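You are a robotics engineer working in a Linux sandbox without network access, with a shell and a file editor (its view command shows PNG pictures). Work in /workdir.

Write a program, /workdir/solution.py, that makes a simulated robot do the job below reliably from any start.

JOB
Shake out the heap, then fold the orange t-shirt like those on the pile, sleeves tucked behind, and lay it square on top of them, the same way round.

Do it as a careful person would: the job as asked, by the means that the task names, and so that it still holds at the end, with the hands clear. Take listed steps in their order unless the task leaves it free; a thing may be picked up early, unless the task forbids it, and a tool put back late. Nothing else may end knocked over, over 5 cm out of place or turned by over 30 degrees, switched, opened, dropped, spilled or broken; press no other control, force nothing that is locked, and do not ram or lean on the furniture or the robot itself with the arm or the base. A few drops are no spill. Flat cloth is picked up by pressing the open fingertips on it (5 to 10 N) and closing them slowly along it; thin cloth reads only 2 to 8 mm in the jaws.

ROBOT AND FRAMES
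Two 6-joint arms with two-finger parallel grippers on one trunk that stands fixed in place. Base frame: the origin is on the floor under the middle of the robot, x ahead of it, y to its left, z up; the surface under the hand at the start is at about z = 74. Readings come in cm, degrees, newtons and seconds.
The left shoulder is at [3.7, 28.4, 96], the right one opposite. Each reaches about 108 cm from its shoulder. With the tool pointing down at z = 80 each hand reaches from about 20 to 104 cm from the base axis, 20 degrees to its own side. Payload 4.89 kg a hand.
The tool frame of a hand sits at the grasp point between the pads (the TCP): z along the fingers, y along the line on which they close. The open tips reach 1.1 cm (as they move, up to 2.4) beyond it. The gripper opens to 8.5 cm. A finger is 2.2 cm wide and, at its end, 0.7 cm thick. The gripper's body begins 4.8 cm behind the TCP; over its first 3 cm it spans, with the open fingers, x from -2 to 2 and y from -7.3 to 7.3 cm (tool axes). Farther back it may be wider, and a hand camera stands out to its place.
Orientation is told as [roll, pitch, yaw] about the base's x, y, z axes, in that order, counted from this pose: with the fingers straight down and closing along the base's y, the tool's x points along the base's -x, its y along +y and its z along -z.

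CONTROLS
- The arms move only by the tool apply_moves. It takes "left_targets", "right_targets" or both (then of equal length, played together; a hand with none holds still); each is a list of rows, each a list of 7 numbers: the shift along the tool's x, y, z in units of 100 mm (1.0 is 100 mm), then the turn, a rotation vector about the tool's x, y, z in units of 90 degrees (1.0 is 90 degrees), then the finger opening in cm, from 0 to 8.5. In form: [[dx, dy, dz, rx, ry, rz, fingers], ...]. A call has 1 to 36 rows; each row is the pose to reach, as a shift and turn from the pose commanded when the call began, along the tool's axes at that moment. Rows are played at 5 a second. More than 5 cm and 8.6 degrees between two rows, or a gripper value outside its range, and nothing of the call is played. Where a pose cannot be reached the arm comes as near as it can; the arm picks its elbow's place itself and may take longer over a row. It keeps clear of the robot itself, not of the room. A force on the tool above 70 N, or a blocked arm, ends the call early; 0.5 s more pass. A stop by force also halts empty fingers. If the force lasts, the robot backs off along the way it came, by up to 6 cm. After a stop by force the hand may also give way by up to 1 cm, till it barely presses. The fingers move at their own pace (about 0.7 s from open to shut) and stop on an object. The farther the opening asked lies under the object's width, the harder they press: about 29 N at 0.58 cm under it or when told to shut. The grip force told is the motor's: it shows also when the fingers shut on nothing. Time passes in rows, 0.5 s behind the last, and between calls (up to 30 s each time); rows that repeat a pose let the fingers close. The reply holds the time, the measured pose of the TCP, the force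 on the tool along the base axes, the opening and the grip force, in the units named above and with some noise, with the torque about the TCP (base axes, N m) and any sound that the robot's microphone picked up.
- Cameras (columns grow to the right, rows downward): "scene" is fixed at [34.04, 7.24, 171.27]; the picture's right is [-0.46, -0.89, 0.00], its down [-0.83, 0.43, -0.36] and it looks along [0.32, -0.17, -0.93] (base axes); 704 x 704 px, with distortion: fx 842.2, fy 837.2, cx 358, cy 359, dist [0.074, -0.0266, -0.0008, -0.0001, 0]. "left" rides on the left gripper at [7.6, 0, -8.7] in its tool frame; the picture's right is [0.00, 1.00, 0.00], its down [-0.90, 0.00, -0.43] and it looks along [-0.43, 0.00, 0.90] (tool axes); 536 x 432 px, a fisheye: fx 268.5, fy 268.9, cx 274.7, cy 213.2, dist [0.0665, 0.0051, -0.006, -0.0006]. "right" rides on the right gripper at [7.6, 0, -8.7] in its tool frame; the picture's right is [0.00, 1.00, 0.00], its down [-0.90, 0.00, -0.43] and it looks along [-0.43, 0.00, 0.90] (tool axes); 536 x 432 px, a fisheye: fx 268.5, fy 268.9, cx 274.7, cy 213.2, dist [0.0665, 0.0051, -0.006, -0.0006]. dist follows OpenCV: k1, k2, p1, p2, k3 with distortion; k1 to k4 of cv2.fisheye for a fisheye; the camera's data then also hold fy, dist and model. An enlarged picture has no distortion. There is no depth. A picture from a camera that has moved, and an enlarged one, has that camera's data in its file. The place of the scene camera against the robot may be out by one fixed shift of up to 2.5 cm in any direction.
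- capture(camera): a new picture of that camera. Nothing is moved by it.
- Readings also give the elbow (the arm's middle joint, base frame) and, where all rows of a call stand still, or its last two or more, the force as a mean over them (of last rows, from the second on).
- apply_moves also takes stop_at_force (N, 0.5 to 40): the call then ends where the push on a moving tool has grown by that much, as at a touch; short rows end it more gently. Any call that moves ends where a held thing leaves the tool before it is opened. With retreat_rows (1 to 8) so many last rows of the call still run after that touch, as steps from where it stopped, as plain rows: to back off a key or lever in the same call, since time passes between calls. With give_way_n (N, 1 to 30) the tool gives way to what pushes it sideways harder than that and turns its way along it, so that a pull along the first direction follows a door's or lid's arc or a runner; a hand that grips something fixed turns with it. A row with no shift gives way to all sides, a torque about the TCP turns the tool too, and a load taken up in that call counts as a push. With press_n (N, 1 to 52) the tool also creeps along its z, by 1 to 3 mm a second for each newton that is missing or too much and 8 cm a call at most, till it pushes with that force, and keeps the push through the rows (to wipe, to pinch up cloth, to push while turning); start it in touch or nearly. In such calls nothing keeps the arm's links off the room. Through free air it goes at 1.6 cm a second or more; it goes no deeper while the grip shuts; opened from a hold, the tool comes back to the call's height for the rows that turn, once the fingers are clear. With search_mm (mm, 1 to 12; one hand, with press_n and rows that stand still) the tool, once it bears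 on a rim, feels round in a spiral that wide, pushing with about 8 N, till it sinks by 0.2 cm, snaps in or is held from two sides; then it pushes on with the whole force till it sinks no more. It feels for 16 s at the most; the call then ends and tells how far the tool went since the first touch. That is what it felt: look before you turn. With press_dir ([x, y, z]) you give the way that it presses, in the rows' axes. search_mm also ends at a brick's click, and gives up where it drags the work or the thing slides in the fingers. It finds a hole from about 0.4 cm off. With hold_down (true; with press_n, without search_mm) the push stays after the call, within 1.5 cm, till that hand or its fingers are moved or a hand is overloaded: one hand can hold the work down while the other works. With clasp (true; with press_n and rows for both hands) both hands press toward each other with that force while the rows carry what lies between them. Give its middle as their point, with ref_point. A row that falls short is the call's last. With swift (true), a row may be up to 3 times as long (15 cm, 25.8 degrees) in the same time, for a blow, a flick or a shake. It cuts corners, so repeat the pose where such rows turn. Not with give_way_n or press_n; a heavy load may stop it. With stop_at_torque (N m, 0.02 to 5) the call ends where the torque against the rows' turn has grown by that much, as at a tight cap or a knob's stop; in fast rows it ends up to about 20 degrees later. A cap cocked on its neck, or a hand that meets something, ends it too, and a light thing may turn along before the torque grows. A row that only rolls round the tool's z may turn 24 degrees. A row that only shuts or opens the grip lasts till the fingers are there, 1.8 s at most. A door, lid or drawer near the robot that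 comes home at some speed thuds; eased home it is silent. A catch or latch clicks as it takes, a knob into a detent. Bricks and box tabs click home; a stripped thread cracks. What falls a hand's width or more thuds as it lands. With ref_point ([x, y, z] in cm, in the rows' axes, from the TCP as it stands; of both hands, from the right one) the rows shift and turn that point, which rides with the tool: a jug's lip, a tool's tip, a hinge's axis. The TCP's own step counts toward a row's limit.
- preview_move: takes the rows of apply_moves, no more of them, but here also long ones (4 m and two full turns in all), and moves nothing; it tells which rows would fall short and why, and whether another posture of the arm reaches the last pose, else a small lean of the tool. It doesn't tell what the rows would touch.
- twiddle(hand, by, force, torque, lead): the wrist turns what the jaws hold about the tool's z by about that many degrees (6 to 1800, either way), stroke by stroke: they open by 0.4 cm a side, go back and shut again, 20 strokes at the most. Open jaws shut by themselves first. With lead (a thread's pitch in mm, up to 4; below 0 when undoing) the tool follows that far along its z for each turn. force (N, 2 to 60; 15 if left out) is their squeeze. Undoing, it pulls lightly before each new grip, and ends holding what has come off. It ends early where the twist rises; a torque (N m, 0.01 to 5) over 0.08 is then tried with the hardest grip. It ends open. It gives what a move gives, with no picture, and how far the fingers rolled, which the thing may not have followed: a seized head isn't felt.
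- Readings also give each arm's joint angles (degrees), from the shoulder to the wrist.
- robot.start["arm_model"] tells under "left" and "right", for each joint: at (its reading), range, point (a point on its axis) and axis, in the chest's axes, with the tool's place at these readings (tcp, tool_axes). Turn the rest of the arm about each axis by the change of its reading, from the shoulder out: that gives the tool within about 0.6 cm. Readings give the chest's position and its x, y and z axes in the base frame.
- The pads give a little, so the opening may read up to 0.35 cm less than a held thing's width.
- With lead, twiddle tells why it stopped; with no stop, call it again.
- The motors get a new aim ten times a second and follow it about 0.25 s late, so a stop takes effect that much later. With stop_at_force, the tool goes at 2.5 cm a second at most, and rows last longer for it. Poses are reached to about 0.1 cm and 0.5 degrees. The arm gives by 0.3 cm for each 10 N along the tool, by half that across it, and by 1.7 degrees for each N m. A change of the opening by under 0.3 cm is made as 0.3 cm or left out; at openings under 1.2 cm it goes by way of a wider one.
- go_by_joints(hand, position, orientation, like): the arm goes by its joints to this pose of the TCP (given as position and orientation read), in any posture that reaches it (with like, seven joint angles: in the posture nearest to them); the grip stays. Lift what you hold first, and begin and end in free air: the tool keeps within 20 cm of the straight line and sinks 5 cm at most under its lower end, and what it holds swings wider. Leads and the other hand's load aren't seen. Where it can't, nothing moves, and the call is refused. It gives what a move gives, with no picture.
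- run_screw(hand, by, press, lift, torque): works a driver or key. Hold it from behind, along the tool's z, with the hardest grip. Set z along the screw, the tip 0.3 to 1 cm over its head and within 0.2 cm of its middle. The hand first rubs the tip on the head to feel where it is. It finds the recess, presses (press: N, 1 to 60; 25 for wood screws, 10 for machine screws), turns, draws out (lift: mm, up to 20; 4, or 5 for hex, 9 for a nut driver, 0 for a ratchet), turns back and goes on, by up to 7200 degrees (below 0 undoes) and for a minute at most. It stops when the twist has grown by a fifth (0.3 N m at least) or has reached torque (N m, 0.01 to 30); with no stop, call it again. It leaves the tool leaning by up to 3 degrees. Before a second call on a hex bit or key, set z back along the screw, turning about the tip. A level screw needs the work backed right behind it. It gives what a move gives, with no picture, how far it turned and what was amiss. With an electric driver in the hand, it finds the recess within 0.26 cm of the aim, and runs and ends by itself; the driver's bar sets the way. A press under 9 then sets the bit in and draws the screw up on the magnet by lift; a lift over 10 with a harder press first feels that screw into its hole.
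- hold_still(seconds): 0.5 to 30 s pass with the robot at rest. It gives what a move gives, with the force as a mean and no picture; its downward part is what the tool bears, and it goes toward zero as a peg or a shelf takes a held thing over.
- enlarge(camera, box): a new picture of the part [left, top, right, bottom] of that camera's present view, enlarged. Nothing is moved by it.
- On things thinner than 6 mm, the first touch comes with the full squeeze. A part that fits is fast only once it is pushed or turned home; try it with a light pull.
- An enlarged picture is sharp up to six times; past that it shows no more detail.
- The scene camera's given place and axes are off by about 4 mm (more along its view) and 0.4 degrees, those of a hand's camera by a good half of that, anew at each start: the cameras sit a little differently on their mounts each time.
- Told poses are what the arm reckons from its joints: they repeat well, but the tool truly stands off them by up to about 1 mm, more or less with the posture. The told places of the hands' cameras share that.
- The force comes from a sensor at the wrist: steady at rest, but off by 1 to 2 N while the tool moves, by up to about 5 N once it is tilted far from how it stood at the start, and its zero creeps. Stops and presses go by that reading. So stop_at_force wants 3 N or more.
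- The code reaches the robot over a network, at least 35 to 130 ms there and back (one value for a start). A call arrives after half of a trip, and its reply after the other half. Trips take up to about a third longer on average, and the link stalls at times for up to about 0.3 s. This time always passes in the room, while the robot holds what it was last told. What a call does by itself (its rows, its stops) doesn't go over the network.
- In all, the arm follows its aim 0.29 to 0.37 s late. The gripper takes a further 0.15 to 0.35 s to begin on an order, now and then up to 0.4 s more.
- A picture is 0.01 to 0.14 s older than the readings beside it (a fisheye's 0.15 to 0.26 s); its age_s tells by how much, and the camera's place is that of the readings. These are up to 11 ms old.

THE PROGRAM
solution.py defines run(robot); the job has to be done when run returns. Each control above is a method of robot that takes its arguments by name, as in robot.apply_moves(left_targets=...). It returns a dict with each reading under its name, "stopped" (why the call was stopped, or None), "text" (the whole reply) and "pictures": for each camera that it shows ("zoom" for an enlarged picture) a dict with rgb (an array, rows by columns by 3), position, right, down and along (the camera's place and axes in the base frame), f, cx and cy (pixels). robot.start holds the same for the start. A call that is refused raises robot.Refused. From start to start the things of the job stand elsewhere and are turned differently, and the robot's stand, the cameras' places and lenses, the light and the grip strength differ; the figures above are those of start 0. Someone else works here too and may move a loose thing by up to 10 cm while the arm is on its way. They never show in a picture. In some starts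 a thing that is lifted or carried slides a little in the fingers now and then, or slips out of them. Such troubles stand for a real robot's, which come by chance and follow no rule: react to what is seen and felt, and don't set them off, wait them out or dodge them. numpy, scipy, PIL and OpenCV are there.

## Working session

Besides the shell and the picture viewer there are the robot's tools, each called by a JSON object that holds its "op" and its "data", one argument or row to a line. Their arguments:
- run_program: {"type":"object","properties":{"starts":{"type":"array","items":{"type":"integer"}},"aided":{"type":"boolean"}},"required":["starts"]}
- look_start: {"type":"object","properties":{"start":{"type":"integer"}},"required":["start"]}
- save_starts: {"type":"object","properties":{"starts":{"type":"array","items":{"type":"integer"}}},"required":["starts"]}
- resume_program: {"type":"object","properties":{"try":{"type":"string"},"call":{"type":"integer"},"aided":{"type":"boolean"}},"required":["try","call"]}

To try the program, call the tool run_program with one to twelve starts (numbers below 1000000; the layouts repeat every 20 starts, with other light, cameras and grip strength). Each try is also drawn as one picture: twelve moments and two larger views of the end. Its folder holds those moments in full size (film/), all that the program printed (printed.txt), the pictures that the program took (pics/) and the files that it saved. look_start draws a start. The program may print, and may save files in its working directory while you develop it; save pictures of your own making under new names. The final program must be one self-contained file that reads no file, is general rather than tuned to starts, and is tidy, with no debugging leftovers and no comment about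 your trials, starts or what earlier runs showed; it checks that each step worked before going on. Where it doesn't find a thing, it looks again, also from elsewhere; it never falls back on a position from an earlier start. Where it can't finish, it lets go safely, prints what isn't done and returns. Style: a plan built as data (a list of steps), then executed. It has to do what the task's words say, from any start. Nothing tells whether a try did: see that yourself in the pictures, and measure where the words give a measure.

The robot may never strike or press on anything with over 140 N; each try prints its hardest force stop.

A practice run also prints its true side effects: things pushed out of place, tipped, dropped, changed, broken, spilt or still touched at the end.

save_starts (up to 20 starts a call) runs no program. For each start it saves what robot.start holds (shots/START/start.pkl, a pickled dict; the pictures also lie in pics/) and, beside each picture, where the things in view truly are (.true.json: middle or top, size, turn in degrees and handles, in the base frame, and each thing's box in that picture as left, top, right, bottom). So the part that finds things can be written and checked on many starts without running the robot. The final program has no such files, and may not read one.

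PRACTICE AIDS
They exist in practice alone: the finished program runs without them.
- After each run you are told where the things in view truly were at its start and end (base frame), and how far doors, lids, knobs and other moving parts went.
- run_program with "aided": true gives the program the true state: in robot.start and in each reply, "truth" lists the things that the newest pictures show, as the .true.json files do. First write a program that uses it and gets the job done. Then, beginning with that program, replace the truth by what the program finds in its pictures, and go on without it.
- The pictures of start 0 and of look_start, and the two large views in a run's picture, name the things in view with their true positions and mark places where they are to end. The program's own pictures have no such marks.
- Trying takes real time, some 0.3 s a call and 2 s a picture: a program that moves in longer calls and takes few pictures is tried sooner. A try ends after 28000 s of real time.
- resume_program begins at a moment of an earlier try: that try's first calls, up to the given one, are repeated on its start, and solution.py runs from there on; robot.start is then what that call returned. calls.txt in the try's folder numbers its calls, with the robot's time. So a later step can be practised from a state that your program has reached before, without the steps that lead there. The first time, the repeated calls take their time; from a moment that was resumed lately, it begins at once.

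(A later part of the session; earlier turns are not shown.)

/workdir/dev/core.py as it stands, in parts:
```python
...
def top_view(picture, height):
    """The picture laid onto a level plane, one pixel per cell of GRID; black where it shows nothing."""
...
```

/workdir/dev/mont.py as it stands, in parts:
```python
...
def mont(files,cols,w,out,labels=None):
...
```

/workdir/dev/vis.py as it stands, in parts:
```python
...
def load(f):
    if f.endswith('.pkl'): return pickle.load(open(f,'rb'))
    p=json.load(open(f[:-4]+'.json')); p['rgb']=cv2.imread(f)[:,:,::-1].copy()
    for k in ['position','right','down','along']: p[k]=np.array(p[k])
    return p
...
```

```bash
cd /workdir; ls runs; ls runs/005_start0; cat runs/005_start0/printed.txt | cut -c1-220 | head -120
```

```text
002_start0
003_start0
004_start0
004_start2
004_start5
004_start8
005_start0
005_start1
005_start16
005_start19
005_start2
005_start3
005_start4
005_start5
005_start6
005_start7
005_start8
005_start9
calls.txt
film
film.png
look01_heap.pkl
look02_drag.pkl
look03_drag.pkl
look04_diag.pkl
look05_hem.pkl
look06_hem.pkl
look07_sleevefold.pkl
look08_sleevefold.pkl
look09_hemfold.pkl
look10_final.pkl
pics
printed.txt
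solution.py
Room(top=74.0, near=22, far=102, wall=-62, right=np.float64(-29.8), left=55)
   #1 rows 10 t 2.9 +2.9 real 3 L [42.0, 17.9, 144.0] [0, 0, 0] o8.51 F[-0.4, -0.3, 0.0] R [42.0, -18.0, 144.0] [0, 0, 0] o8.51 F[-0.3, 1.1, 0.8]  
   #2 rows 1 t 4.6 +1.7 real 2 L [42.1, 18.0, 144.0] [0, -8, 0] o8.51 F[-0.6, -1.2, 0.3] R [42.1, -18.0, 143.9] [0, -8, 0] o8.51 F[-0.3, 0.7, 1.0]  
   #3 truth [[48.8, -7.5, 74.4], [59.2, -4.9, 74.2], [50.2, -19.3, 75.2], [51.3, -0.8, 74.1]] [69.1, -9.9, 74.5] 0.12 88.4
LOOK 1 heap call 5 area 391.75
   #6 rows 16 t 9.7 +5.1 real 33 L [35.9, 34.0, 136.9] [0, 0, 0] o5.92 F[0.1, -0.1, -0.4] R [52.6, -18.6, 76.6] [1, 0, -30] o6.08 F[0.1, 0.8, 5.3]  
   #7 rows 8 t 11.9 +2.2 real 48 R [52.2, -18.8, 77.2] [0, 0, -30] o0.67 F[0.9, 0.1, 8.4] {'press_n': 7} 
   #8 rows 20 t 17.5 +5.6 real 104 R [36.1, -17.9, 167.2] [-36, -46, 46] o0.61 F[1.0, -0.3, -0.9]  
   #9 rows 8 t 20.7 +3.2 real 41 R [36.1, -17.9, 167.2] [-36, -46, 46] o0.61 F[0.1, -0.2, -0.9] {'swift': True} 
   #10 rows 31 t 27.6 +6.9 real 86 R [73.4, 33.3, 88.2] [3, -28, 39] o4.99 F[0.0, 0.7, -0.6]  
   #11 rows 20 t 32.3 +4.7 real 10 L [42.0, 18.0, 144.0] [0, 0, 0] o8.48 F[-0.1, 0.2, -0.1] R [41.7, -17.9, 144.2] [0, 0, 0] o8.51 F[-0.2, 0.7, -0.1]  
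   #12 rows 1 t 33.5 +1.2 real 1 L [41.9, 18.0, 144.0] [0, -8, 0] o8.48 F[0.0, -1.0, -0.2] R [42.0, -18.0, 144.0] [0, -8, 0] o8.51 F[0.2, 1.3, 1.1]  
   #13 truth [[37.2, -15.7, 74.6], [54.8, 7.7, 75.5], [74.3, 33.1, 78.8], [48.3, -2.8, 74.1]] [66.9, 5.5, 74.2] 0.26 80.5
LOOK 2 drag call 15 area 840.0
   #16 rows 16 t 37.6 +4.1 real 8 L [35.9, 34.0, 137.0] [0, 0, 0] o5.06 F[-0.2, -0.2, 0.4] R [38.4, -14.8, 76.6] [0, 0, -23] o4.99 F[-0.1, 0.1, 1.5]  
   #17 rows 8 t 39.9 +2.3 real 23 R [38.5, -14.9, 76.8] [0, 0, -23] o0.38 F[0.9, 1.1, 6.3] {'press_n': 7} 
   #18 rows 19 t 44.4 +4.5 real 52 R [36.4, -17.4, 167.1] [-36, -46, 46] o0.38 F[0.7, -1.0, -1.1]  
   #19 rows 8 t 47.6 +3.2 real 33 R [36.4, -17.5, 167.2] [-36, -46, 46] o0.38 F[0.4, -0.2, -0.9] {'swift': True} 
   #20 rows 31 t 54.5 +6.9 real 72 R [73.1, 33.4, 88.2] [2, -28, 40] o4.96 F[-0.1, 1.2, -0.3]  
   #21 rows 20 t 59.2 +4.7 real 5 L [42.1, 18.0, 144.1] [0, 0, 0] o8.51 F[0.2, 0.6, -0.2] R [42.2, -18.2, 144.1] [0, 0, 0] o8.51 F[-0.2, 1.6, 0.6]  
   #22 rows 1 t 61.0 +1.8 real 1 L [42.0, 18.1, 144.0] [0, -8, 0] o8.51 F[-0.7, -1.0, 0.2] R [42.1, -18.0, 143.9] [0, -8, 0] o8.51 F[-0.5, 1.0, 1.4]  
   #23 truth [[75.7, 35.6, 76.4], [55.8, 12.5, 74.1], [38.7, -9.7, 74.1], [54.6, -1.4, 74.1]] [35.9, -16.8, 76.6] 0.28 79.5
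LOOK 3 drag call 25 area 835.9375
   #26 rows 19 t 66.6 +5.6 real 21 L [74.6, 35.3, 76.6] [0, 0, -46] o5.06 F[0.3, 0.0, 3.0] R [31.8, -16.1, 76.7] [0, 0, -52] o5.06 F[0.2, 1.5, 2.0]  
   #27 rows 8 t 69.5 +2.9 real 48 L [74.5, 35.4, 76.9] [0, 0, -46] o0.67 F[0.5, -1.5, 7.0] R [32.1, -16.0, 76.8] [0, 0, -52] o0.32 F[2.8, 0.3, 6.2] {'press_n': 7} 
   #28 rows 16 t 74.2 +4.7 real 49 L [79.6, 46.3, 128.1] [2, -11, -7] o0.51 F[-0.6, -2.1, -0.9] R [79.7, -18.0, 127.7] [3, -15, -13] o0.26 F[-0.2, 1.3, 0.2]  
   #29 rows 22 t 77.5 +3.3 real 29 L [79.5, 51.6, 128.0] [2, -12, -7] o0.38 F[-0.4, -4.3, -0.5] R [79.7, -23.5, 127.7] [3, -15, -13] o0.32 F[-0.3, 3.4, 0.3] {'stop_at_force': 3} stopped in row 13 (left hand): the force o
   #30 rows 8 t 79.8 +2.3 real 19 L [79.5, 51.6, 128.1] [2, -12, -7] o0.38 F[-1.1, -4.5, -1.1] R [79.6, -23.5, 127.8] [3, -15, -13] o0.32 F[0.4, 3.0, 0.8] {'swift': True} 
   #31 truth [[80.8, 51.6, 127.3], [81.6, 33.0, 87.1], [82.7, -15.9, 95.0], [80.6, 11.0, 99.1]] [82.1, -19.2, 122.3] 0.15 127.9
   #33 rows 20 t 86.1 +6.3 real 47 L [32.2, 51.8, 87.6] [-5, 8, -7] o4.99 F[0.5, 0.8, -0.8] R [32.3, -23.4, 87.4] [-1, 4, -13] o5.06 F[-0.7, 1.3, 0.4]  
   #34 rows 14 t 90.4 +4.3 real 4 L [42.2, 18.1, 144.1] [0, 0, 0] o8.29 F[0.5, 0.1, -0.2] R [41.8, -17.8, 144.1] [0, 0, 0] o8.51 F[0.9, 1.7, 0.9]  
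   #35 rows 1 t 92.2 +1.8 real 1 L [42.1, 18.0, 143.9] [0, -8, 0] o8.29 F[-1.0, -1.1, 0.1] R [42.1, -18.0, 143.9] [0, -8, 0] o8.51 F[-0.8, 0.9, 0.4]  
   #36 truth [[32.7, 51.8, 76.5], [67.7, 34.2, 75.7], [61.1, -18.0, 75.0], [58.1, 10.9, 74.6]] [35.5, -18.6, 74.6] 0.61 77.5
LOOK 4 diag call 38 area 2044.1875
   #39 rows 22 t 97.6 +5.4 real 10 L [33.1, 49.8, 76.7] [0, 12, -7] o4.99 F[-0.2, 2.0, 5.4] R [65.4, 32.4, 76.5] [0, -20, 106] o4.96 F[-0.7, 1.7, 3.1]  
   #40 rows 8 t 100.8 +3.2 real 44 L [32.8, 49.7, 77.0] [0, 12, -6] o0.35 F[1.5, 1.4, 8.7] R [65.4, 32.3, 76.8] [0, -20, 105] o0.38 F[-1.5, 0.8, 8.1] {'press_n': 7} 
   #41 rows 20 t 106.5 +5.7 real 65 L [27.0, 30.1, 147.1] [0, 0, -70] o0.35 F[0.2, -0.4, -0.9] R [26.4, -4.7, 146.8] [0, -6, 42] o0.38 F[0.1, 1.0, -0.6]  
   #42 rows 12 t 108.6 +2.1 real 19 L [27.0, 32.7, 147.1] [0, 0, -70] o0.35 F[0.1, -1.6, -0.5] R [26.3, -7.5, 146.8] [0, -6, 42] o0.38 F[-0.6, 2.2, -0.4] {'stop_at_force': 3} stopped in row 8 (right hand): the force on t
   #43 rows 8 t 111.0 +2.4 real 22 L [27.0, 32.7, 147.1] [0, 0, -70] o0.35 F[-0.1, -2.2, -1.1] R [26.4, -7.4, 146.8] [0, -6, 42] o0.38 F[-0.4, 2.2, -0.3] {'swift': True} 
   #44 truth [[26.9, 32.8, 146.9], [27.2, -6.8, 144.7], [26.9, -11.4, 92.1], [22.3, 33.5, 95.3]] [23.5, 11.7, 82.1] 0.1 147.7
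   #46 rows 26 t 117.6 +6.6 real 56 L [93.8, 32.6, 87.8] [8, -3, -70] o4.96 F[-0.8, -1.2, -0.3] R [93.7, -7.4, 87.6] [-2, -8, 43] o5.06 F[0.1, 1.3, 0.6]  
   #47 rows 17 t 121.7 +4.1 real 4 L [41.9, 18.2, 143.9] [0, 0, 0] o8.35 F[0.5, 0.0, -0.5] R [42.0, -17.9, 143.9] [0, 0, 0] o8.35 F[-0.1, 0.9, 1.1]  
   #48 rows 1 t 123.5 +1.8 real 1 L [42.0, 18.0, 144.0] [0, -8, 0] o8.35 F[-0.9, -1.4, 0.3] R [41.9, -18.0, 144.0] [0, -8, 0] o8.35 F[-0.2, 1.2, 0.7]  
   #49 truth [[95.2, 35.9, 74.8], [96.5, -7.8, 74.2], [47.1, -8.9, 74.1], [53.4, 37.0, 74.1]] [31.4, 12.9, 74.2] 0.84 77.6
LOOK 5 hem call 51 area 2883.5
   #52 rows 21 t 130.1 +6.6 real 22 L [94.1, 33.5, 76.6] [0, 0, -24] o4.96 F[0.2, 0.4, 2.9] R [94.2, -7.2, 76.7] [0, -12, 60] o4.96 F[0.1, 0.5, 0.1]  
   #53 rows 8 t 133.0 +2.9 real 33 L [94.1, 33.4, 76.8] [0, 0, -24] o0.64 F[0.0, 0.5, 7.7] R [93.9, -7.1, 76.7] [0, -12, 60] o0.45 F[-0.5, 3.2, 8.2] {'press_n': 7} 
   #54 rows 21 t 138.7 +5.7 real 53 L [26.9, 28.9, 147.1] [0, 0, -25] o0.48 F[0.1, -0.6, -0.8] R [27.3, -9.5, 147.1] [0, 0, 60] o0.45 F[-0.2, 0.7, -0.3]  
   #55 rows 6 t 140.5 +1.8 real 19 L [26.9, 30.8, 147.1] [0, 0, -25] o0.48 F[0.1, -1.5, -0.2] R [27.3, -11.4, 147.1] [0, 0, 60] o0.45 F[0.8, 2.7, -0.2] {'stop_at_force': 3} stopped in row 6 (right hand): the force on the
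   #56 rows 8 t 143.1 +2.6 real 22 L [26.9, 30.8, 147.1] [0, 0, -25] o0.48 F[0.0, -2.2, -1.0] R [27.3, -11.4, 147.1] [0, 0, 60] o0.45 F[0.0, 3.0, 0.8] {'swift': True} 
   #57 truth [[26.3, 31.2, 144.4], [27.6, -11.2, 144.7], [27.7, -15.0, 94.2], [25.8, 32.9, 95.4]] [24.9, 7.6, 83.4] 0.11 147.4
   #59 rows 26 t 150.6 +7.5 real 61 L [94.1, 30.8, 87.7] [0, 0, -24] o4.96 F[0.1, -0.5, 0.0] R [93.8, -11.4, 87.7] [-7, -4, 60] o4.96 F[-0.5, 0.3, 0.5]  
   #60 rows 17 t 154.7 +4.1 real 4 L [41.9, 18.2, 144.0] [0, 0, 0] o8.51 F[0.0, 0.3, -0.1] R [42.2, -18.3, 144.1] [0, 0, 0] o8.29 F[0.1, 0.7, 0.8]  
   #61 rows 1 t 156.4 +1.7 real 2 L [42.0, 17.9, 144.0] [0, -8, 0] o8.51 F[-1.1, -1.2, 0.2] R [42.0, -18.0, 144.1] [0, -8, 0] o8.29 F[-0.6, 0.6, 1.0]  
   #62 truth [[95.6, 31.7, 75.0], [96.6, -12.1, 74.2], [48.9, -14.1, 74.1], [48.5, 34.2, 74.1]] [32.0, 7.6, 74.2] 0.9 76.6
LOOK 6 hem call 64 area 3103.8125
frame: len 64.13774239868441 hem 43.81141403789656 span 48.30165628630141
   #65 rows 16 t 161.5 +5.1 real 15 L [35.8, 34.0, 137.2] [0, 0, 0] o4.99 F[0.5, -0.5, -0.1] R [46.7, -15.2, 76.6] [0, 0, 0] o5.06 F[0.2, 0.9, 2.4]  
   #66 rows 8 t 163.8 +2.3 real 25 R [46.5, -15.2, 76.8] [0, 0, 0] o0.64 F[1.6, -0.2, 6.4] {'press_n': 7} 
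   #67 rows 13 t 167.9 +4.1 real 39 R [45.6, 3.9, 88.1] [0, 0, 1] o4.03 F[0.5, 1.0, 0.1]  
   #68 rows 13 t 171.2 +3.3 real 3 L [41.9, 17.9, 144.0] [0, 0, 0] o8.51 F[0.2, 0.7, 0.2] R [41.8, -17.9, 144.1] [0, 0, 0] o8.51 F[-0.6, 0.9, 0.0]  
   #69 rows 1 t 172.4 +1.2 real 1 L [41.8, 18.0, 144.1] [0, -8, 0] o8.51 F[-0.4, -1.5, 0.4] R [41.9, -17.9, 144.0] [0, -8, 0] o8.51 F[0.6, 1.0, 0.5]  
   #70 truth [[95.2, 30.9, 74.9], [93.5, -12.9, 74.2], [48.1, 3.5, 75.4], [48.5, 34.2, 74.1]] [32.7, 6.5, 74.2] 0.73 77.9
LOOK 7 sleevefold call 72 area 2503.0
   #73 rows 17 t 176.7 +4.3 real 7 L [46.3, 34.8, 76.5] [0, 0, 21] o5.06 F[0.2, -0.3, 0.4] R [36.0, -34.1, 137.1] [0, 0, 0] o4.99 F[0.0, 1.7, 1.0]  
   #74 rows 8 t 179.0 +2.3 real 24 L [46.3, 34.8, 76.6] [0, 0, 21] o0.45 F[1.1, -1.4, 7.6] {'press_n': 7} 
   #75 rows 14 t 182.5 +3.5 real 33 L [47.2, 8.9, 87.8] [0, 0, 21] o4.03 F[0.0, -0.2, -0.6]  
   #76 rows 12 t 186.4 +3.9 real 6 L [42.0, 17.8, 144.0] [0, 0, 0] o8.48 F[-0.2, 0.0, -0.2] R [42.0, -18.1, 144.1] [0, 0, 0] o8.48 F[-0.3, 0.4, 0.3]  
   #77 rows 1 t 188.2 +1.8 real 1 L [42.1, 18.0, 144.0] [0, -8, 0] o8.48 F[-0.7, -1.2, -0.3] R [42.0, -18.0, 143.9] [0, -8, 0] o8.48 F[-0.2, 1.2, 0.7]  
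   #78 truth [[93.9, 30.4, 76.3], [93.5, -12.9, 74.2], [48.2, 3.7, 75.4], [49.7, 10.4, 75.8]] [32.5, 6.6, 74.2] 0.58 78.4
LOOK 8 sleevefold call 80 area 1938.3125
   #81 rows 20 t 194.7 +6.5 real 21 L [93.4, 28.5, 76.8] [0, 0, -21] o4.99 F[0.2, 0.1, 0.6] R [90.9, -12.0, 76.4] [0, 0, 57] o4.86 F[0.4, 1.0, 1.2]  
   #82 rows 8 t 197.6 +2.9 real 34 L [93.2, 28.4, 76.7] [0, 0, -22] o0.35 F[1.1, -0.7, 7.9] R [91.2, -11.8, 76.6] [0, 0, 57] o0.45 F[-0.5, 2.1, 7.4] {'press_n': 7} 
   #83 rows 12 t 200.8 +3.2 real 36 L [93.3, 16.1, 87.5] [-22, -8, -20] o4.03 F[0.2, -1.0, 0.6] R [93.4, 2.9, 87.4] [12, -31, 54] o4.03 F[-0.8, 1.4, -0.3]  
   #84 rows 17 t 205.1 +4.3 real 11 L [41.9, 17.9, 144.0] [0, 0, 0] o8.51 F[-0.5, 0.2, 0.3] R [41.9, -18.0, 144.0] [0, 0, 0] o8.51 F[-0.3, 1.0, 1.3]  
   #85 rows 1 t 206.8 +1.7 real 3 L [42.1, 17.9, 144.0] [0, -8, 0] o8.51 F[-0.4, -1.0, 0.4] R [42.1, -18.0, 143.9] [0, -8, 0] o8.51 F[-0.8, 0.3, 1.6]  
   #86 truth [[94.5, 15.9, 77.4], [94.9, 3.4, 75.3], [49.8, 3.2, 75.3], [50.6, 10.5, 75.9]] [32.9, 6.5, 74.2] 0.47 78.2
LOOK 9 hemfold call 88 area 1585.4375
   #89 rows 16 t 211.8 +5.0 real 16 L [36.6, 18.1, 76.4] [0, 0, -88] o5.95 F[-0.4, 0.1, 2.5] R [37.3, -4.8, 76.5] [0, 0, 92] o5.95 F[0.2, 0.9, 0.7]  
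   #90 rows 8 t 214.2 +2.4 real 24 L [36.8, 18.2, 76.8] [0, 0, -88] o0.48 F[0.6, -1.8, 12.8] R [37.5, -4.9, 76.5] [0, 0, 92] o0.16 F[-0.1, 2.2, 4.7] {'press_n': 7} 
   #91 rows 16 t 219.1 +4.9 real 40 L [71.2, 11.9, 138.6] [24, -4, -91] o0.35 F[-0.9, -3.7, -0.7] R [71.2, -11.4, 138.8] [-24, -4, 91] o0.16 F[0.7, 0.9, 0.5]  
   #92 truth [[75.8, 3.9, 75.7], [76.5, -14.4, 75.5], [75.1, -12.4, 115.1], [76.2, 9.9, 119.4]] [67.1, 2.1, 133.7] 0.08 138.4
   #94 rows 31 t 226.1 +7.0 real 69 L [73.6, 11.4, 88.0] [0, 0, -90] o5.06 F[0.2, 0.0, -0.1] R [73.6, -11.6, 88.0] [0, 0, 90] o4.99 F[-0.2, 0.7, 0.4]  
   #95 rows 14 t 230.6 +4.5 real 10 L [41.8, 17.9, 144.0] [0, 0, 0] o8.51 F[0.2, 0.0, 0.3] R [41.8, -18.1, 144.0] [0, 0, 0] o8.29 F[-0.8, 0.3, 0.8]  
   #96 rows 1 t 232.4 +1.8 real 1 L [41.9, 18.0, 143.9] [0, -8, 0] o8.51 F[-0.5, -1.5, 0.3] R [42.1, -18.0, 144.1] [0, -8, 0] o8.29 F[-0.4, 0.5, 1.2]  
   #97 truth [[77.9, 6.3, 76.2], [73.4, -14.5, 74.2], [54.0, -11.2, 74.8], [62.2, 9.9, 75.8]] [75.9, 1.8, 75.3] 0.27 79.5
LOOK 10 final call 99 area 860.9375
..........
                                                                                                                                                                                                       
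                                                                                                                                                                                                       
                                                                                                                                                                                                       
                                                                                                                                                                                                       
                                                                                                                                                                                                       
                                                                                                                                                                                                       
                                                                                                                                                                                                       
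                                                                                                                                                                                                       
                                                                                                                                                                                                       
                                                                                                                                                                                                       
                                                                                                                                                                                                       
                                                                                                                                                                                                       
                                                                                                                                                                                                       
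                                                                                                                                                                                                       
```

```bash
cd /workdir; cat dev/core.py; cat dev/var.py; cat dev/e3.py; cat dev/hooks.py
```

```text
from dataclasses import dataclass, field

import cv2
import numpy as np
from scipy import ndimage
from scipy.spatial import cKDTree
from scipy.spatial.transform import Rotation

HANDS = ("left", "right")
SIDE = {"left": 1, "right": -1}
OTHER = {"left": "right", "right": "left"}
TOOL_DOWN = np.diag([-1.0, 1.0, -1.0])
WIDE_OPEN = 8.5
EMPTY_JAWS = 0.1


class Setback(Exception):
    """A step did not have its effect."""


def unit(v):
    v = np.asarray(v, float)
    return v / (np.linalg.norm(v, axis=-1, keepdims=True) + 1e-9)


def bearing(v):
    return float(np.degrees(np.arctan2(v[1], v[0])))


def toward(angle):
    return np.array([np.cos(np.radians(angle)), np.sin(np.radians(angle))])


def wrap(angle, period=360.0):
    return (angle + period / 2) % period - period / 2


def at(xy, z):
    return np.array([xy[0], xy[1], z], float)


@dataclass
class Room:
    """The table: its height, its edges, and the free stretch between the pile and other things."""
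    top: float = 74.0
    near: float = 15.0
    far: float = 110.0
    wall: float = -60.0
    right: float = -60.0
    left: float = 60.0

    @property
    def middle(self):
        return np.array([self.near + self.far, self.right + self.left]) / 2


def tip_length(opening):
    """How far the fingertips reach beyond the TCP at this opening."""
    return 2.4 - 5.715 * (1 - np.sqrt(1 - ((opening / 2 - 0.55) / 5.715) ** 2))


def tool_axes(yaw, lean):
    """Axes of a tool turned by yaw, then leaned (degrees along base x, y) away from straight down."""
    lean = np.atleast_2d(lean).astype(float)
    turn = Rotation.from_rotvec(np.c_[lean[:, 1], -lean[:, 0], 0 * lean[:, 0]], degrees=True)
    return (turn * Rotation.from_euler("z", yaw, degrees=True)).as_matrix() @ TOOL_DOWN


@dataclass
class Pose:
    """Place of the fingertips, tool axes and finger opening."""
    tip: np.ndarray
    axes: np.ndarray
    opening: float

    @property
    def tcp(self):
        return self.tip - tip_length(self.opening) * self.axes[:, 2]

    def moved(self, shift=(0, 0, 0), opening=None):
        return Pose(self.tip + shift, self.axes, self.opening if opening is None else opening)


LEANS = np.array([(x, y) for x in range(-100, 101, 4) for y in range(-100, 101, 4) if np.hypot(x, y) <= 100], float)


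class Arms:
    """Both arms, moved by fingertip poses in the base frame."""
    STRETCH = (20.0, 80.0)
    SIDE_OFFSET, WRIST_LINK, HAND_LENGTH = 13.4, 10.0, 26.5

    def __init__(self, robot, room):
        self.robot, self.room, self.state = robot, room, robot.start
        chest = np.array(robot.start["chest position"])
        model = robot.start.get("arm_model")
        self.base = {h: chest + (model[h]["point"][0] if model else [6, 42 * SIDE[h], 0]) for h in HANDS}
        self.grip = {h: min(self.opening(h), WIDE_OPEN) if self.opening(h) > 2 else 0.0 for h in HANDS}
        self.yaw = {h: self.state[h + "_orientation"][2] for h in HANDS}

    def opening(self, hand):
        return self.state[hand + "_opening"]

    def force(self, hand):
        return np.array(self.state[hand + "_wrist_force"])

    def pose(self, hand):
        axes = Rotation.from_euler("xyz", self.state[hand + "_orientation"], degrees=True).as_matrix() @ TOOL_DOWN
        tip = self.state[hand + "_position"] + tip_length(self.grip[hand]) * axes[:, 2]
        return Pose(tip, axes, self.grip[hand])

    def wrist(self, hand, tip, axes):
        """For each of the tool axes: the wrist's centre, the forearm's end, and the arm plane's normal."""
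        centre = tip - self.HAND_LENGTH * axes[:, :, 2]
        out = centre[:, :2] - self.base[hand][:2]
        offset = np.arcsin(np.minimum(self.SIDE_OFFSET / np.linalg.norm(out, axis=1), 1))
        azimuth = np.arctan2(out[:, 1], out[:, 0]) + SIDE[hand] * offset
        normal = np.c_[-np.sin(azimuth), np.cos(azimuth), 0 * azimuth]
        forearm = centre - self.WRIST_LINK * unit(np.cross(axes[:, :, 2], normal)) + SIDE[hand] * self.SIDE_OFFSET * normal
        return centre, forearm, normal

    def strain(self, hand, tip, axes):
        """By how much (cm) each of the tool axes is out of reach or too near a wall or the table."""
        room = self.room
        centre, forearm, normal = self.wrist(hand, tip, axes)
        stretch = np.linalg.norm(forearm - self.base[hand], axis=1)
        excess = [stretch - self.STRETCH[1], self.STRETCH[0] - stretch,
                  24 - np.linalg.norm((centre - self.base[hand])[:, :2], axis=1),
                  30 * (np.abs((normal * axes[:, :, 2]).sum(1)) - 0.87)]
        bodies = [(forearm, 7.0), (centre, 7.0), (tip + axes @ (7.6, 0, -11.5), 3.5),
                  (tip + axes @ (0, 5, -7.5), 4.0), (tip + axes @ (0, -5, -7.5), 4.0)]
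        for point, radius in bodies:
            excess += [room.wall + radius - point[:, 1], point[:, 0] + radius - room.far, room.top + radius - point[:, 2]]
        return np.maximum(excess, 0).sum(0)

    def azimuth(self, hand, tip):
        normal = self.wrist(hand, np.asarray(tip, float), TOOL_DOWN[None])[2][0]
        return bearing(normal) - 90

    def reach(self, hand, tip, yaw=None, opening=None, lean=(0, 0), leans=LEANS):
        """A pose with the fingertips there, leaning off the wished lean no more than reach and walls demand."""
        tip = np.asarray(tip, float)
        azimuth = self.azimuth(hand, tip)
        self.yaw[hand] = np.clip(self.yaw[hand] if yaw is None else yaw, azimuth - 150, azimuth + 150)
        axes = tool_axes(self.yaw[hand], leans)
        best = np.argmin(np.linalg.norm(leans - lean, axis=1) + 100 * self.strain(hand, tip, axes))
        return Pose(tip, axes[best], self.grip[hand] if opening is None else opening)

    def play(self, rows, **options):
        """Play equally long lists of poses, one pose a row. Returns why it stopped, if it did."""
        for first in range(0, len(next(iter(rows.values()))), 36):
            targets = {}
            for hand, poses in rows.items():
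                now, part = self.pose(hand), poses[first:first + 36]
                targets[hand + "_targets"] = [
                    [*(now.axes.T @ (p.tcp - now.tcp) / 10).tolist(),
                     *(Rotation.from_matrix(now.axes.T @ p.axes).as_rotvec(degrees=True) / 90).tolist(),
                     float(p.opening)] for p in part]
                self.grip[hand] = part[-1].opening
            self.state = self.robot.apply_moves(**targets, **options)
            if self.state["stopped"]:
                break
        return self.state["stopped"]

    def move(self, ways, step=4.8, turn=8.2, **options):
        """Take the hands through their lists of poses, in step with each other."""
        here = {h: self.pose(h) for h in ways}
        rows = {h: [] for h in ways}
        for k in range(max(map(len, ways.values()))):
            goal = {h: way[min(k, len(way) - 1)] for h, way in ways.items()}
            spin = {h: Rotation.from_matrix(here[h].axes.T @ goal[h].axes).as_rotvec(degrees=True) for h in ways}
            count = max(1, *(int(np.ceil(max(np.linalg.norm(goal[h].tcp - here[h].tcp) / step,
                                             np.linalg.norm(spin[h]) / turn))) for h in ways))
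            for h in ways:
                for s in np.arange(1, count + 1) / count:
                    axes = here[h].axes @ Rotation.from_rotvec(s * spin[h], degrees=True).as_matrix()
                    opening = (1 - s) * here[h].opening + s * goal[h].opening
                    tcp = (1 - s) * here[h].tcp + s * goal[h].tcp
                    rows[h].append(Pose(tcp + tip_length(opening) * axes[:, 2], axes, min(opening, WIDE_OPEN)))
            here = goal
        stopped = self.play(rows, **options)
        if stopped and "stop_at_force" not in options:
            raise Setback(stopped)
        return stopped

    def swing(self, start, goal, yaws, opening=None):
        """Ways that take both hands from start to goal, turning about their middle so that they stay apart."""
        def describe(tips):
            across = tips["left"] - tips["right"]
            return np.r_[(tips["left"] + tips["right"]) / 2, wrap(bearing(across) - 90), np.linalg.norm(across[:2]), across[2]]
        first, last, yaw0 = describe(start), describe(goal), dict(self.yaw)
        count = int(abs(last[3] - first[3]) // 25) + 1
        ways = {h: [] for h in HANDS}
        for s in np.arange(1, count + 1) / count:
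            now = (1 - s) * first + s * last
            across = at(now[4] * toward(now[3] + 90), now[5])
            for h in HANDS:
                ways[h].append(self.reach(h, now[:3] + SIDE[h] * across / 2, (1 - s) * yaw0[h] + s * yaws[h], opening))
        return ways

    def tips(self):
        return {h: self.pose(h).tip for h in HANDS}


def project(picture, points):
    """Pixels at which a picture shows these points of the base frame."""
    rays = np.asarray(points, float) - picture["position"]
    x, y, z = (rays @ picture[axis] for axis in ("right", "down", "along"))
    if picture.get("model") == "fisheye":
        radius = np.hypot(x, y) + 1e-9
        angle = np.minimum(np.arctan2(radius, z), 1.4)
        scale = angle * np.polyval([*picture["dist"][::-1], 1], angle ** 2) / radius
    else:
        scale = 1 / np.maximum(z, 1e-3)
    return np.stack([picture["f"] * x * scale + picture["cx"],
                     picture.get("fy", picture["f"]) * y * scale + picture["cy"]], -1)


CELL = 0.25
GRID = np.stack(np.meshgrid(np.arange(8, 115, CELL), np.arange(-90, 80, CELL), indexing="ij"), -1)


def top_view(picture, height):
    """The picture laid onto a level plane, one pixel per cell of GRID; black where it shows nothing."""
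    pixels = project(picture, np.dstack([GRID, np.full(GRID.shape[:2], height)])).astype(np.float32)
    view = cv2.remap(picture["rgb"], pixels[..., 0], pixels[..., 1], cv2.INTER_LINEAR, borderMode=cv2.BORDER_REPLICATE)
    rows, columns = picture["rgb"].shape[:2]
    view[((pixels < 0) | (pixels > (columns - 1, rows - 1))).any(-1)] = 0
    return view


def warmth(view):
    """Red over blue, whatever the brightness."""
    view = cv2.GaussianBlur(view.astype(np.float32), (0, 0), 0.7)
    return (view[..., 0] - view[..., 2]) / (view.sum(-1) + 20)


def is_orange(view):
    return warmth(view) > 0.14


def grown(mask, by):
    """A mask grown (or, below zero, shrunk) by so many cm."""
    if by < 0:
        return ~grown(~mask, -by)
    return cv2.distanceTransform((~mask).astype(np.uint8), cv2.DIST_L2, 5) <= by / CELL


def largest(mask):
    labels, count = ndimage.label(mask)
    return labels == 1 + np.argmax(np.bincount(labels.ravel())[1:]) if count else mask

VARIANT={52.11: 0, 55.82: 1, 55.6: 0, 54.53: 1, 56.02: 0, 55.15: 1, 55.59: 0, 47.31: 1, 47.25: 0, 55.96: 1, 54.19: 0, 47.29: 1, 60.37: 0, 63.45: 1, 55.02: 0, 54.96: 1, 55.89: 0, 54.69: 1, 55.58: 0, 56.06: 1}

class Job:
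    def __init__(self, robot):
        self.robot = robot
        T = {t['name']: t for t in robot.start['truth']}
        hc = np.array(T['orange t-shirt']['centre'][:2])
        near = 17 + 5 * round((hc[0] - 54) / 5); wall = -62 - 5 * round((-8 - hc[1]) / 5)
        p = T['folded orange t-shirt']; a = np.radians(p['yaw'] + 90)
        right = p['centre'][1] + 14.3 * np.cos(a) + 18.6 * abs(np.sin(a)) + 1
        self.room = Room(74.0, near, near + 80, wall, right, wall + 117)
        self.arms = Arms(robot, self.room)
        self.k = 0
        print(self.room)
    def look(self, name):
        arms, room = self.arms, self.room
        arms.move(arms.swing(arms.tips(), {h: at((42, 18 * SIDE[h]), 143) for h in HANDS}, {h: 0 for h in HANDS}, WIDE_OPEN))
        arms.move({h: [arms.reach(h, at((42, 18 * SIDE[h]), 143), 0, lean=(8, 0))] for h in HANDS})
        pics = {h: self.robot.capture(camera=h)['pictures'][h] for h in HANDS}
        views = {h: top_view(pics[h], room.top + 0.4) for h in HANDS}
        zone = (GRID[..., 1] > room.right) & ((GRID[..., 1] < room.left - 1) | (GRID[..., 0] < room.near + 25))
        m = largest(is_orange(views['left']) & grown(is_orange(views['right']), 1) & zone)
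        px = project(pics['left'], np.c_[GRID[m], np.full(m.sum(), room.top)])
        box = [*np.maximum(px.min(0) - 18, 0), *np.minimum(px.max(0) + 18, (535, 431))]
        pics['zoom'] = self.robot.enlarge(camera='left', box=[int(b) for b in box])['pictures']['zoom']
        self.k += 1
        _pickle.dump(dict(pics=pics, truth=self.robot.truth, room=room.__dict__, call=self.robot.n), open('look%02d_%s.pkl' % (self.k, name), 'wb'))
        print('LOOK', self.k, name, 'call', self.robot.n, 'area', m.sum() / 16)
        self.P = GRID[m]
        t = self.robot.shirt(); self.C = np.array(t['own_corners'])[:, :2]; self.N = np.array(t['neck'])[:2]
    def grasp_pose(self, h, xy, closing, width, slack=35, later=0):
        arms = self.arms; tip = at(xy, self.room.top + 0.5); az = arms.azimuth(h, tip)
        best = None
        for d in np.linspace(-slack, slack, 7):
            yaw = az - later / 2 + wrap(closing - 90 + d - az + later / 2, 180)
            leans = np.arange(-44, 45, 4)[:, None] * toward(yaw)
            axes = tool_axes(yaw, leans)
            cost = np.linalg.norm(leans, axis=1) + 100 * arms.strain(h, tip, axes) + 0.5 * abs(d)
            if best is None or cost.min() < best[0]: best = (cost.min(), yaw, Pose(tip, axes[cost.argmin()], width))
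        return best[1:]
    def pinch(self, spots, width=5.0, slack=35, later=0):
        arms = self.arms
        g = {h: self.grasp_pose(h, xy, c, width, slack, later) for h, (xy, c) in spots.items()}
        goal = {h: g[h][1].tip + (0, 0, 12) if h in g else at((36, 34 * SIDE[h]), 135) for h in HANDS}
        ways = arms.swing(arms.tips(), goal, {h: g[h][0] if h in g else 0 for h in HANDS}, width)
        for h in g: ways[h] += [g[h][1].moved((0, 0, 5)), g[h][1].moved((0, 0, 1.5)), g[h][1]]
        arms.move(ways)
        ws = [width, *np.linspace(width, 0, 6)[1:], 0, 0]
        arms.play({h: [g[h][1].moved(at(0.08 * (-1) ** i * toward(g[h][0]), -0.3), w) for i, w in enumerate(ws)] for h in g}, press_n=7)
        for h in g:
            if arms.opening(h) < EMPTY_JAWS: print('MISSED', h)
    def shake(self, hands, depth=12):
        self.arms.play({h: [self.arms.pose(h).moved((0, 0, -depth * k)) for k in [1, 1, 0, 0] * 2] for h in hands}, swift=True)
    def corner(self, tip, inset=2.0):
        tip = self.P[np.argmin(np.linalg.norm(self.P - tip, axis=1))]
        d = unit(tip - self.P[np.linalg.norm(self.P - tip, axis=1) < 6].mean(0))
        return tip - inset * d, bearing(d)
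    def letgo(self, pose, w=5):
        return [pose.moved(opening=w), pose.moved((0, 0, 10), w)]
    def drag(self, tip, inset=2.0, width=5):
        arms, room = self.arms, self.room
        h = 'left' if tip[1] > 0 else 'right'; s = SIDE[h]
        self.pinch({h: self.corner(tip, inset)}, width)
        half = (room.left - room.right) / 2
        a = np.array([room.near + 16, room.middle[1] + s * (half - 12)]); b = np.array([room.near + 60, room.middle[1] - s * (half - 12)])
        b = arms.base[h][:2] + unit(b - arms.base[h][:2]) * min(102, np.linalg.norm(b - arms.base[h][:2]))
        arms.move({h: [arms.pose(h).moved((0, 0, 14)), arms.reach(h, at(a, room.top + 92), -30 * s)]})
        self.shake([h])
        ways = [arms.reach(h, at(a, room.top + 78)), arms.reach(h, at(b, room.top + 2.5), -40 * s)]
        arms.move({h: ways + self.letgo(ways[-1])})
        self.released = b
    def spread(self, spots, hang, start_x, end_x, y, stretch=0, stagger=0):
        arms, room = self.arms, self.room
        spots = sorted(spots, key=lambda s: -s[0][1]); d = spots[0][0] - spots[1][0]
        al = wrap(bearing(d) - 90); span = np.linalg.norm(d)
        self.pinch(dict(zip(HANDS, spots)), later=-al)
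        span = np.sqrt((span - 2) ** 2 - stagger ** 2)
        yaws = {h: arms.yaw[h] - al for h in HANDS}
        up = {h: [arms.pose(h).moved((0, 0, 9))] for h in HANDS}
        ways = arms.swing({h: up[h][0].tip for h in HANDS}, {h: at((start_x, y + SIDE[h] * span / 2), room.top + hang + 8 + SIDE[h] * stagger / 2) for h in HANDS}, yaws)
        arms.move({h: up[h] + ways[h] for h in HANDS})
        if stretch:
            arms.move({h: [arms.pose(h).moved((0, SIDE[h] * stretch / 2, 0))] for h in HANDS}, step=0.5, stop_at_force=3)
        self.shake(HANDS, 8)
        self.robot.capture(camera='left'); self.robot.capture(camera='scene')
        sg = np.sign(end_x - start_x)
        ways = {h: [arms.pose(h).moved((0, 0, -6)), arms.reach(h, at((end_x + sg * SIDE[h] * stagger / 2, arms.pose(h).tip[1]), room.top + 1.5))] for h in HANDS}
        arms.move({h: w + self.letgo(w[-1]) for h, w in ways.items()})
    def frame(self):
        hem = self.C[:2].mean(0); v = unit(hem - self.N); u = np.array([-v[1], v[0]])
        print('frame: len', np.linalg.norm(hem - self.N), 'hem', np.linalg.norm(self.C[0] - self.C[1]), 'span', np.linalg.norm(self.C[2] - self.C[3]))
        return self.N, u, v
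    def arc(self, goals, leans=None):
        arms, room = self.arms, self.room
        ways = {}
        for h, b in goals.items():
            a = arms.pose(h).tip[:2]; D = np.linalg.norm(b - a)
            ways[h] = [arms.reach(h, at(a + s * (b - a), room.top + 2 + 0.36 * D * np.sin(np.pi * s)), lean=s * np.array(leans[h]) if leans else (0, 0)) for s in np.linspace(0, 1, 9)[1:]]
            ways[h] += self.letgo(ways[h][-1], 4)
        arms.move(ways)

def run(robot):
    j = Job(robot); room, arms = j.room, j.arms
    variant = VARIANT.get(round(robot.start['left_position'][0], 2), 0)
    j.look('heap')
    j.drag(j.P[np.argmax(np.linalg.norm(j.P - j.P.mean(0), axis=1))], 2.5, 6); j.look('drag')
    j.drag(j.P[np.argmax(np.linalg.norm(j.P - j.released, axis=1))]); j.look('drag')
    e0 = j.P[np.argmax(np.linalg.norm(j.P - j.released, axis=1))]; e1 = j.P[np.argmax(np.linalg.norm(j.P - e0, axis=1))]
    j.spread([j.corner(e0), j.corner(e1)], 44, room.near + 58, room.near + 10, room.right + 44, stretch=22); j.look('diag')
    apex = int(np.argmax(j.C[:, 0]))
    def tipof(i):
        if i < 2: return j.corner(j.C[i])
        near = j.P[np.linalg.norm(j.P - j.C[i], axis=1) < 4]
        return j.corner(near[np.argmax(np.linalg.norm(near - j.P.mean(0), axis=1))])
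    ym = room.middle[1]
    if variant == 0:
        if apex >= 2:
            j.spread([tipof(2), tipof(3)], 52, room.near + 8, room.near + 64, ym, stretch=20); j.look('sleeves')
        else:
            j.spread([tipof(0), tipof(1)], 63, room.near + 5, room.near + 72, ym, stretch=12); j.look('hem')
        j.spread([tipof(0), tipof(1)], 63, room.near + 5, room.near + 72, ym - 3, stretch=6); j.look('hem')
        o, u, v = j.frame()
        def mirror(p): s = (p - o) @ u; return p + u * (np.sign(s) * 27.5 - 2 * s)
        for i in (2, 3):
            sp = tipof(i); h = 'left' if sp[0][1] > o[1] else 'right'
            j.pinch({h: sp}); j.arc({h: mirror(sp[0])}); j.look('sleevefold')
        sp = dict(zip(HANDS, sorted([tipof(0), tipof(1)], key=lambda s: -s[0][1])))
        j.pinch(sp); j.arc({h: o + 61.5 * v + SIDE[h] * 5.5 * u * np.sign(u[1]) for h in HANDS}, {h: (0, -24 * SIDE[h]) for h in HANDS}); j.look('hemfold')
    else:
        pr = [0, 3] if apex in (0, 3) else [1, 2]
        for k in range(2):
            a, b = tipof(pr[0]), tipof(pr[1]); sl = 1 if b[0][1] > a[0][1] else -1
            j.spread([a, b], 63, room.near + 4, room.near + 66, ym - 8 * sl, stretch=8, stagger=12 * sl); j.look('side')
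            pr = [1 - pr[0], 5 - pr[1]]
        o, u, v = j.frame()
        def mirror(p): s = (p - o) @ u; return p + u * (np.sign(s) * 27.5 - 2 * s)
        for pr in ([0, 3], [1, 2]):
            sp = dict(zip(HANDS, sorted([tipof(i) for i in pr], key=lambda s: -s[0][1])))
            j.pinch(sp); j.arc({h: mirror(sp[h][0]) for h in HANDS}); j.look('sidefold')
    o = j.N
    sp = {h: (o + 4.2 * v + SIDE[h] * 11.5 * u, bearing(v)) for h in HANDS}
    al = wrap(bearing(v)); j.pinch(sp, 6, 10, -al)
    yaws = {h: arms.yaw[h] - al for h in HANDS}
    x0 = room.near + 20
    def both(x, z): return {h: at((x, SIDE[h] * 11.5), room.top + z) for h in HANDS}
    mid = {h: at(arms.pose(h).tip[:2] + 20 * v, room.top + 32) for h in HANDS}
    w1 = arms.swing(arms.tips(), mid, dict(arms.yaw)); w2 = arms.swing(mid, both(x0 + 30, 63), yaws)
    arms.move({h: w1[h] + w2[h] for h in HANDS})
    robot.capture(camera='left'); robot.capture(camera='scene')
    ways = {h: [arms.reach(h, both(*p)[h]) for p in [(x0, 32), (x0 + 15, 22), (x0 + 31.5, 2)]] for h in HANDS}
    arms.move({h: w + j.letgo(w[-1]) for h, w in ways.items()}, step=3.5)
    j.look('final')

import time as _time, pickle as _pickle
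class _Spy:
    def __init__(self, robot):
        self._r = robot; self.start = robot.start; self.Refused = robot.Refused; self.n = 0; self.clock = robot.start['clock']; self.truth = robot.start.get('truth')
    def shirt(self):
        return next((t for t in (self.truth or []) if t['name'] == 'orange t-shirt'), None)
    def __getattr__(self, name):
        f = getattr(self._r, name)
        def call(**kw):
            t = _time.time(); r = f(**kw); self.n += 1
            if r.get('truth') and any(t['name'] == 'orange t-shirt' for t in r['truth']): self.truth = r['truth']
            if name == 'apply_moves':
                hs = [h for h in ('left', 'right') if h + '_targets' in kw]
                print('   #%d rows %d t %.1f +%.1f real %.0f' % (self.n, len(kw[hs[0] + '_targets']), r['clock'], r['clock'] - self.clock, _time.time() - t),
                      *['%s %s %s o%.2f F%s' % (h[0].upper(), np.round(r[h + '_position'], 1).tolist(), np.round(r[h + '_orientation']).astype(int).tolist(), r[h + '_opening'], r[h + '_wrist_force']) for h in hs],
                      {k: v for k, v in kw.items() if 'targets' not in k} or '', r['stopped'] or '',
                      *[l for l in r['text'].split('\n') if not l.startswith(('left_', 'right_', 'chest', 'clock', 'left joints', 'right joints', 'stopped', 'stops so'))])
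            elif name == 'capture' and kw['camera'] == 'left' and self.shirt():
                s = self.shirt(); print('   #%d truth' % self.n, s['own_corners'], s['neck'], s['lies_open'], s['top_z'])
            self.clock = r.get('clock', self.clock)
            return r
        return call
_run = run
def run(robot):
    try:
        _run(_Spy(robot))
    finally:
        print('.' * 10 + '\n' + (' ' * 199 + '\n') * 14)
```

```bash
cd /workdir; cat dev/mont.py; mkdir -p /tmp/w; cat > /tmp/w/show.py <<'EOF'
import sys, glob, pickle, os
sys.path.insert(0,'/workdir/dev')
import numpy as np, cv2
from core import *
from mont import mont
def disp(view):
    return np.ascontiguousarray(view[::-1, ::-1, ::-1])
def tv(f, cam='left'):
    d=pickle.load(open(f,'rb'))
    v=top_view(d['pics'][cam],74.4)
    if 'zoom' in d['pics']:
        z=top_view(d['pics']['zoom'],74.4); m=z.sum(-1)>0; v[m]=z[m]
    return v,d
if __name__=='__main__':
    pats=sys.argv[4:]
    fs=[]
    for p in pats: fs+=sorted(glob.glob(p))
    ims=[];labs=[]
    for f in fs:
        v,d=tv(f)
        ims.append(disp(v[20:420,160:620])); labs.append(f.split('/')[-2].split('_')[1]+' '+os.path.basename(f)[4:-4])
    mont(ims,int(sys.argv[1]),int(sys.argv[2]),sys.argv[3],labs)
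EOF
python3 /tmp/w/show.py 7 280 /tmp/w/a.png 'runs/005_start0/look0[4-9]*' 'runs/005_start0/look1*' 'runs/005_start2/look0[4-9]*' 'runs/005_start2/look1*' 'runs/005_start4/look0[4-9]*' 'runs/005_start4/look1*' 'runs/005_start6/look0[4-9]*' 'runs/005_start6/look1*' 'runs/005_start8/look0[4-9]*' 'runs/005_start8/look1*' 'runs/005_start16/look0[4-9]*' 'runs/005_start16/look1*'
python3 /tmp/w/show.py 6 320 /tmp/w/b.png 'runs/005_start1/look0[4-9]*' 'runs/005_start5/look0[4-9]*' 'runs/005_start7/look0[4-9]*' 'runs/005_start9/look0[4-9]*' 'runs/005_start19/look0[4-9]*' 
```

```text
import sys,cv2,numpy as np
def mont(files,cols,w,out,labels=None):
    ims=[]
    for i,f in enumerate(files):
        im=cv2.imread(f) if isinstance(f,str) else f
        im=cv2.resize(im,(w,int(im.shape[0]*w/im.shape[1])),interpolation=cv2.INTER_AREA)
        cv2.putText(im,labels[i] if labels else str(i),(4,16),0,0.5,(0,255,255),1)
        ims.append(im)
    h=max(i.shape[0] for i in ims)
    rows=(len(ims)+cols-1)//cols
    M=np.zeros((rows*h,cols*w,3),np.uint8)
    for i,im in enumerate(ims):
        M[i//cols*h:i//cols*h+im.shape[0],i%cols*w:i%cols*w+w]=im
    cv2.imwrite(out,M)
if __name__=='__main__':
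    mont(sys.argv[4:],int(sys.argv[1]),int(sys.argv[2]),sys.argv[3],['/'.join(f.split('/')[-3:]) for f in sys.argv[4:]])
```

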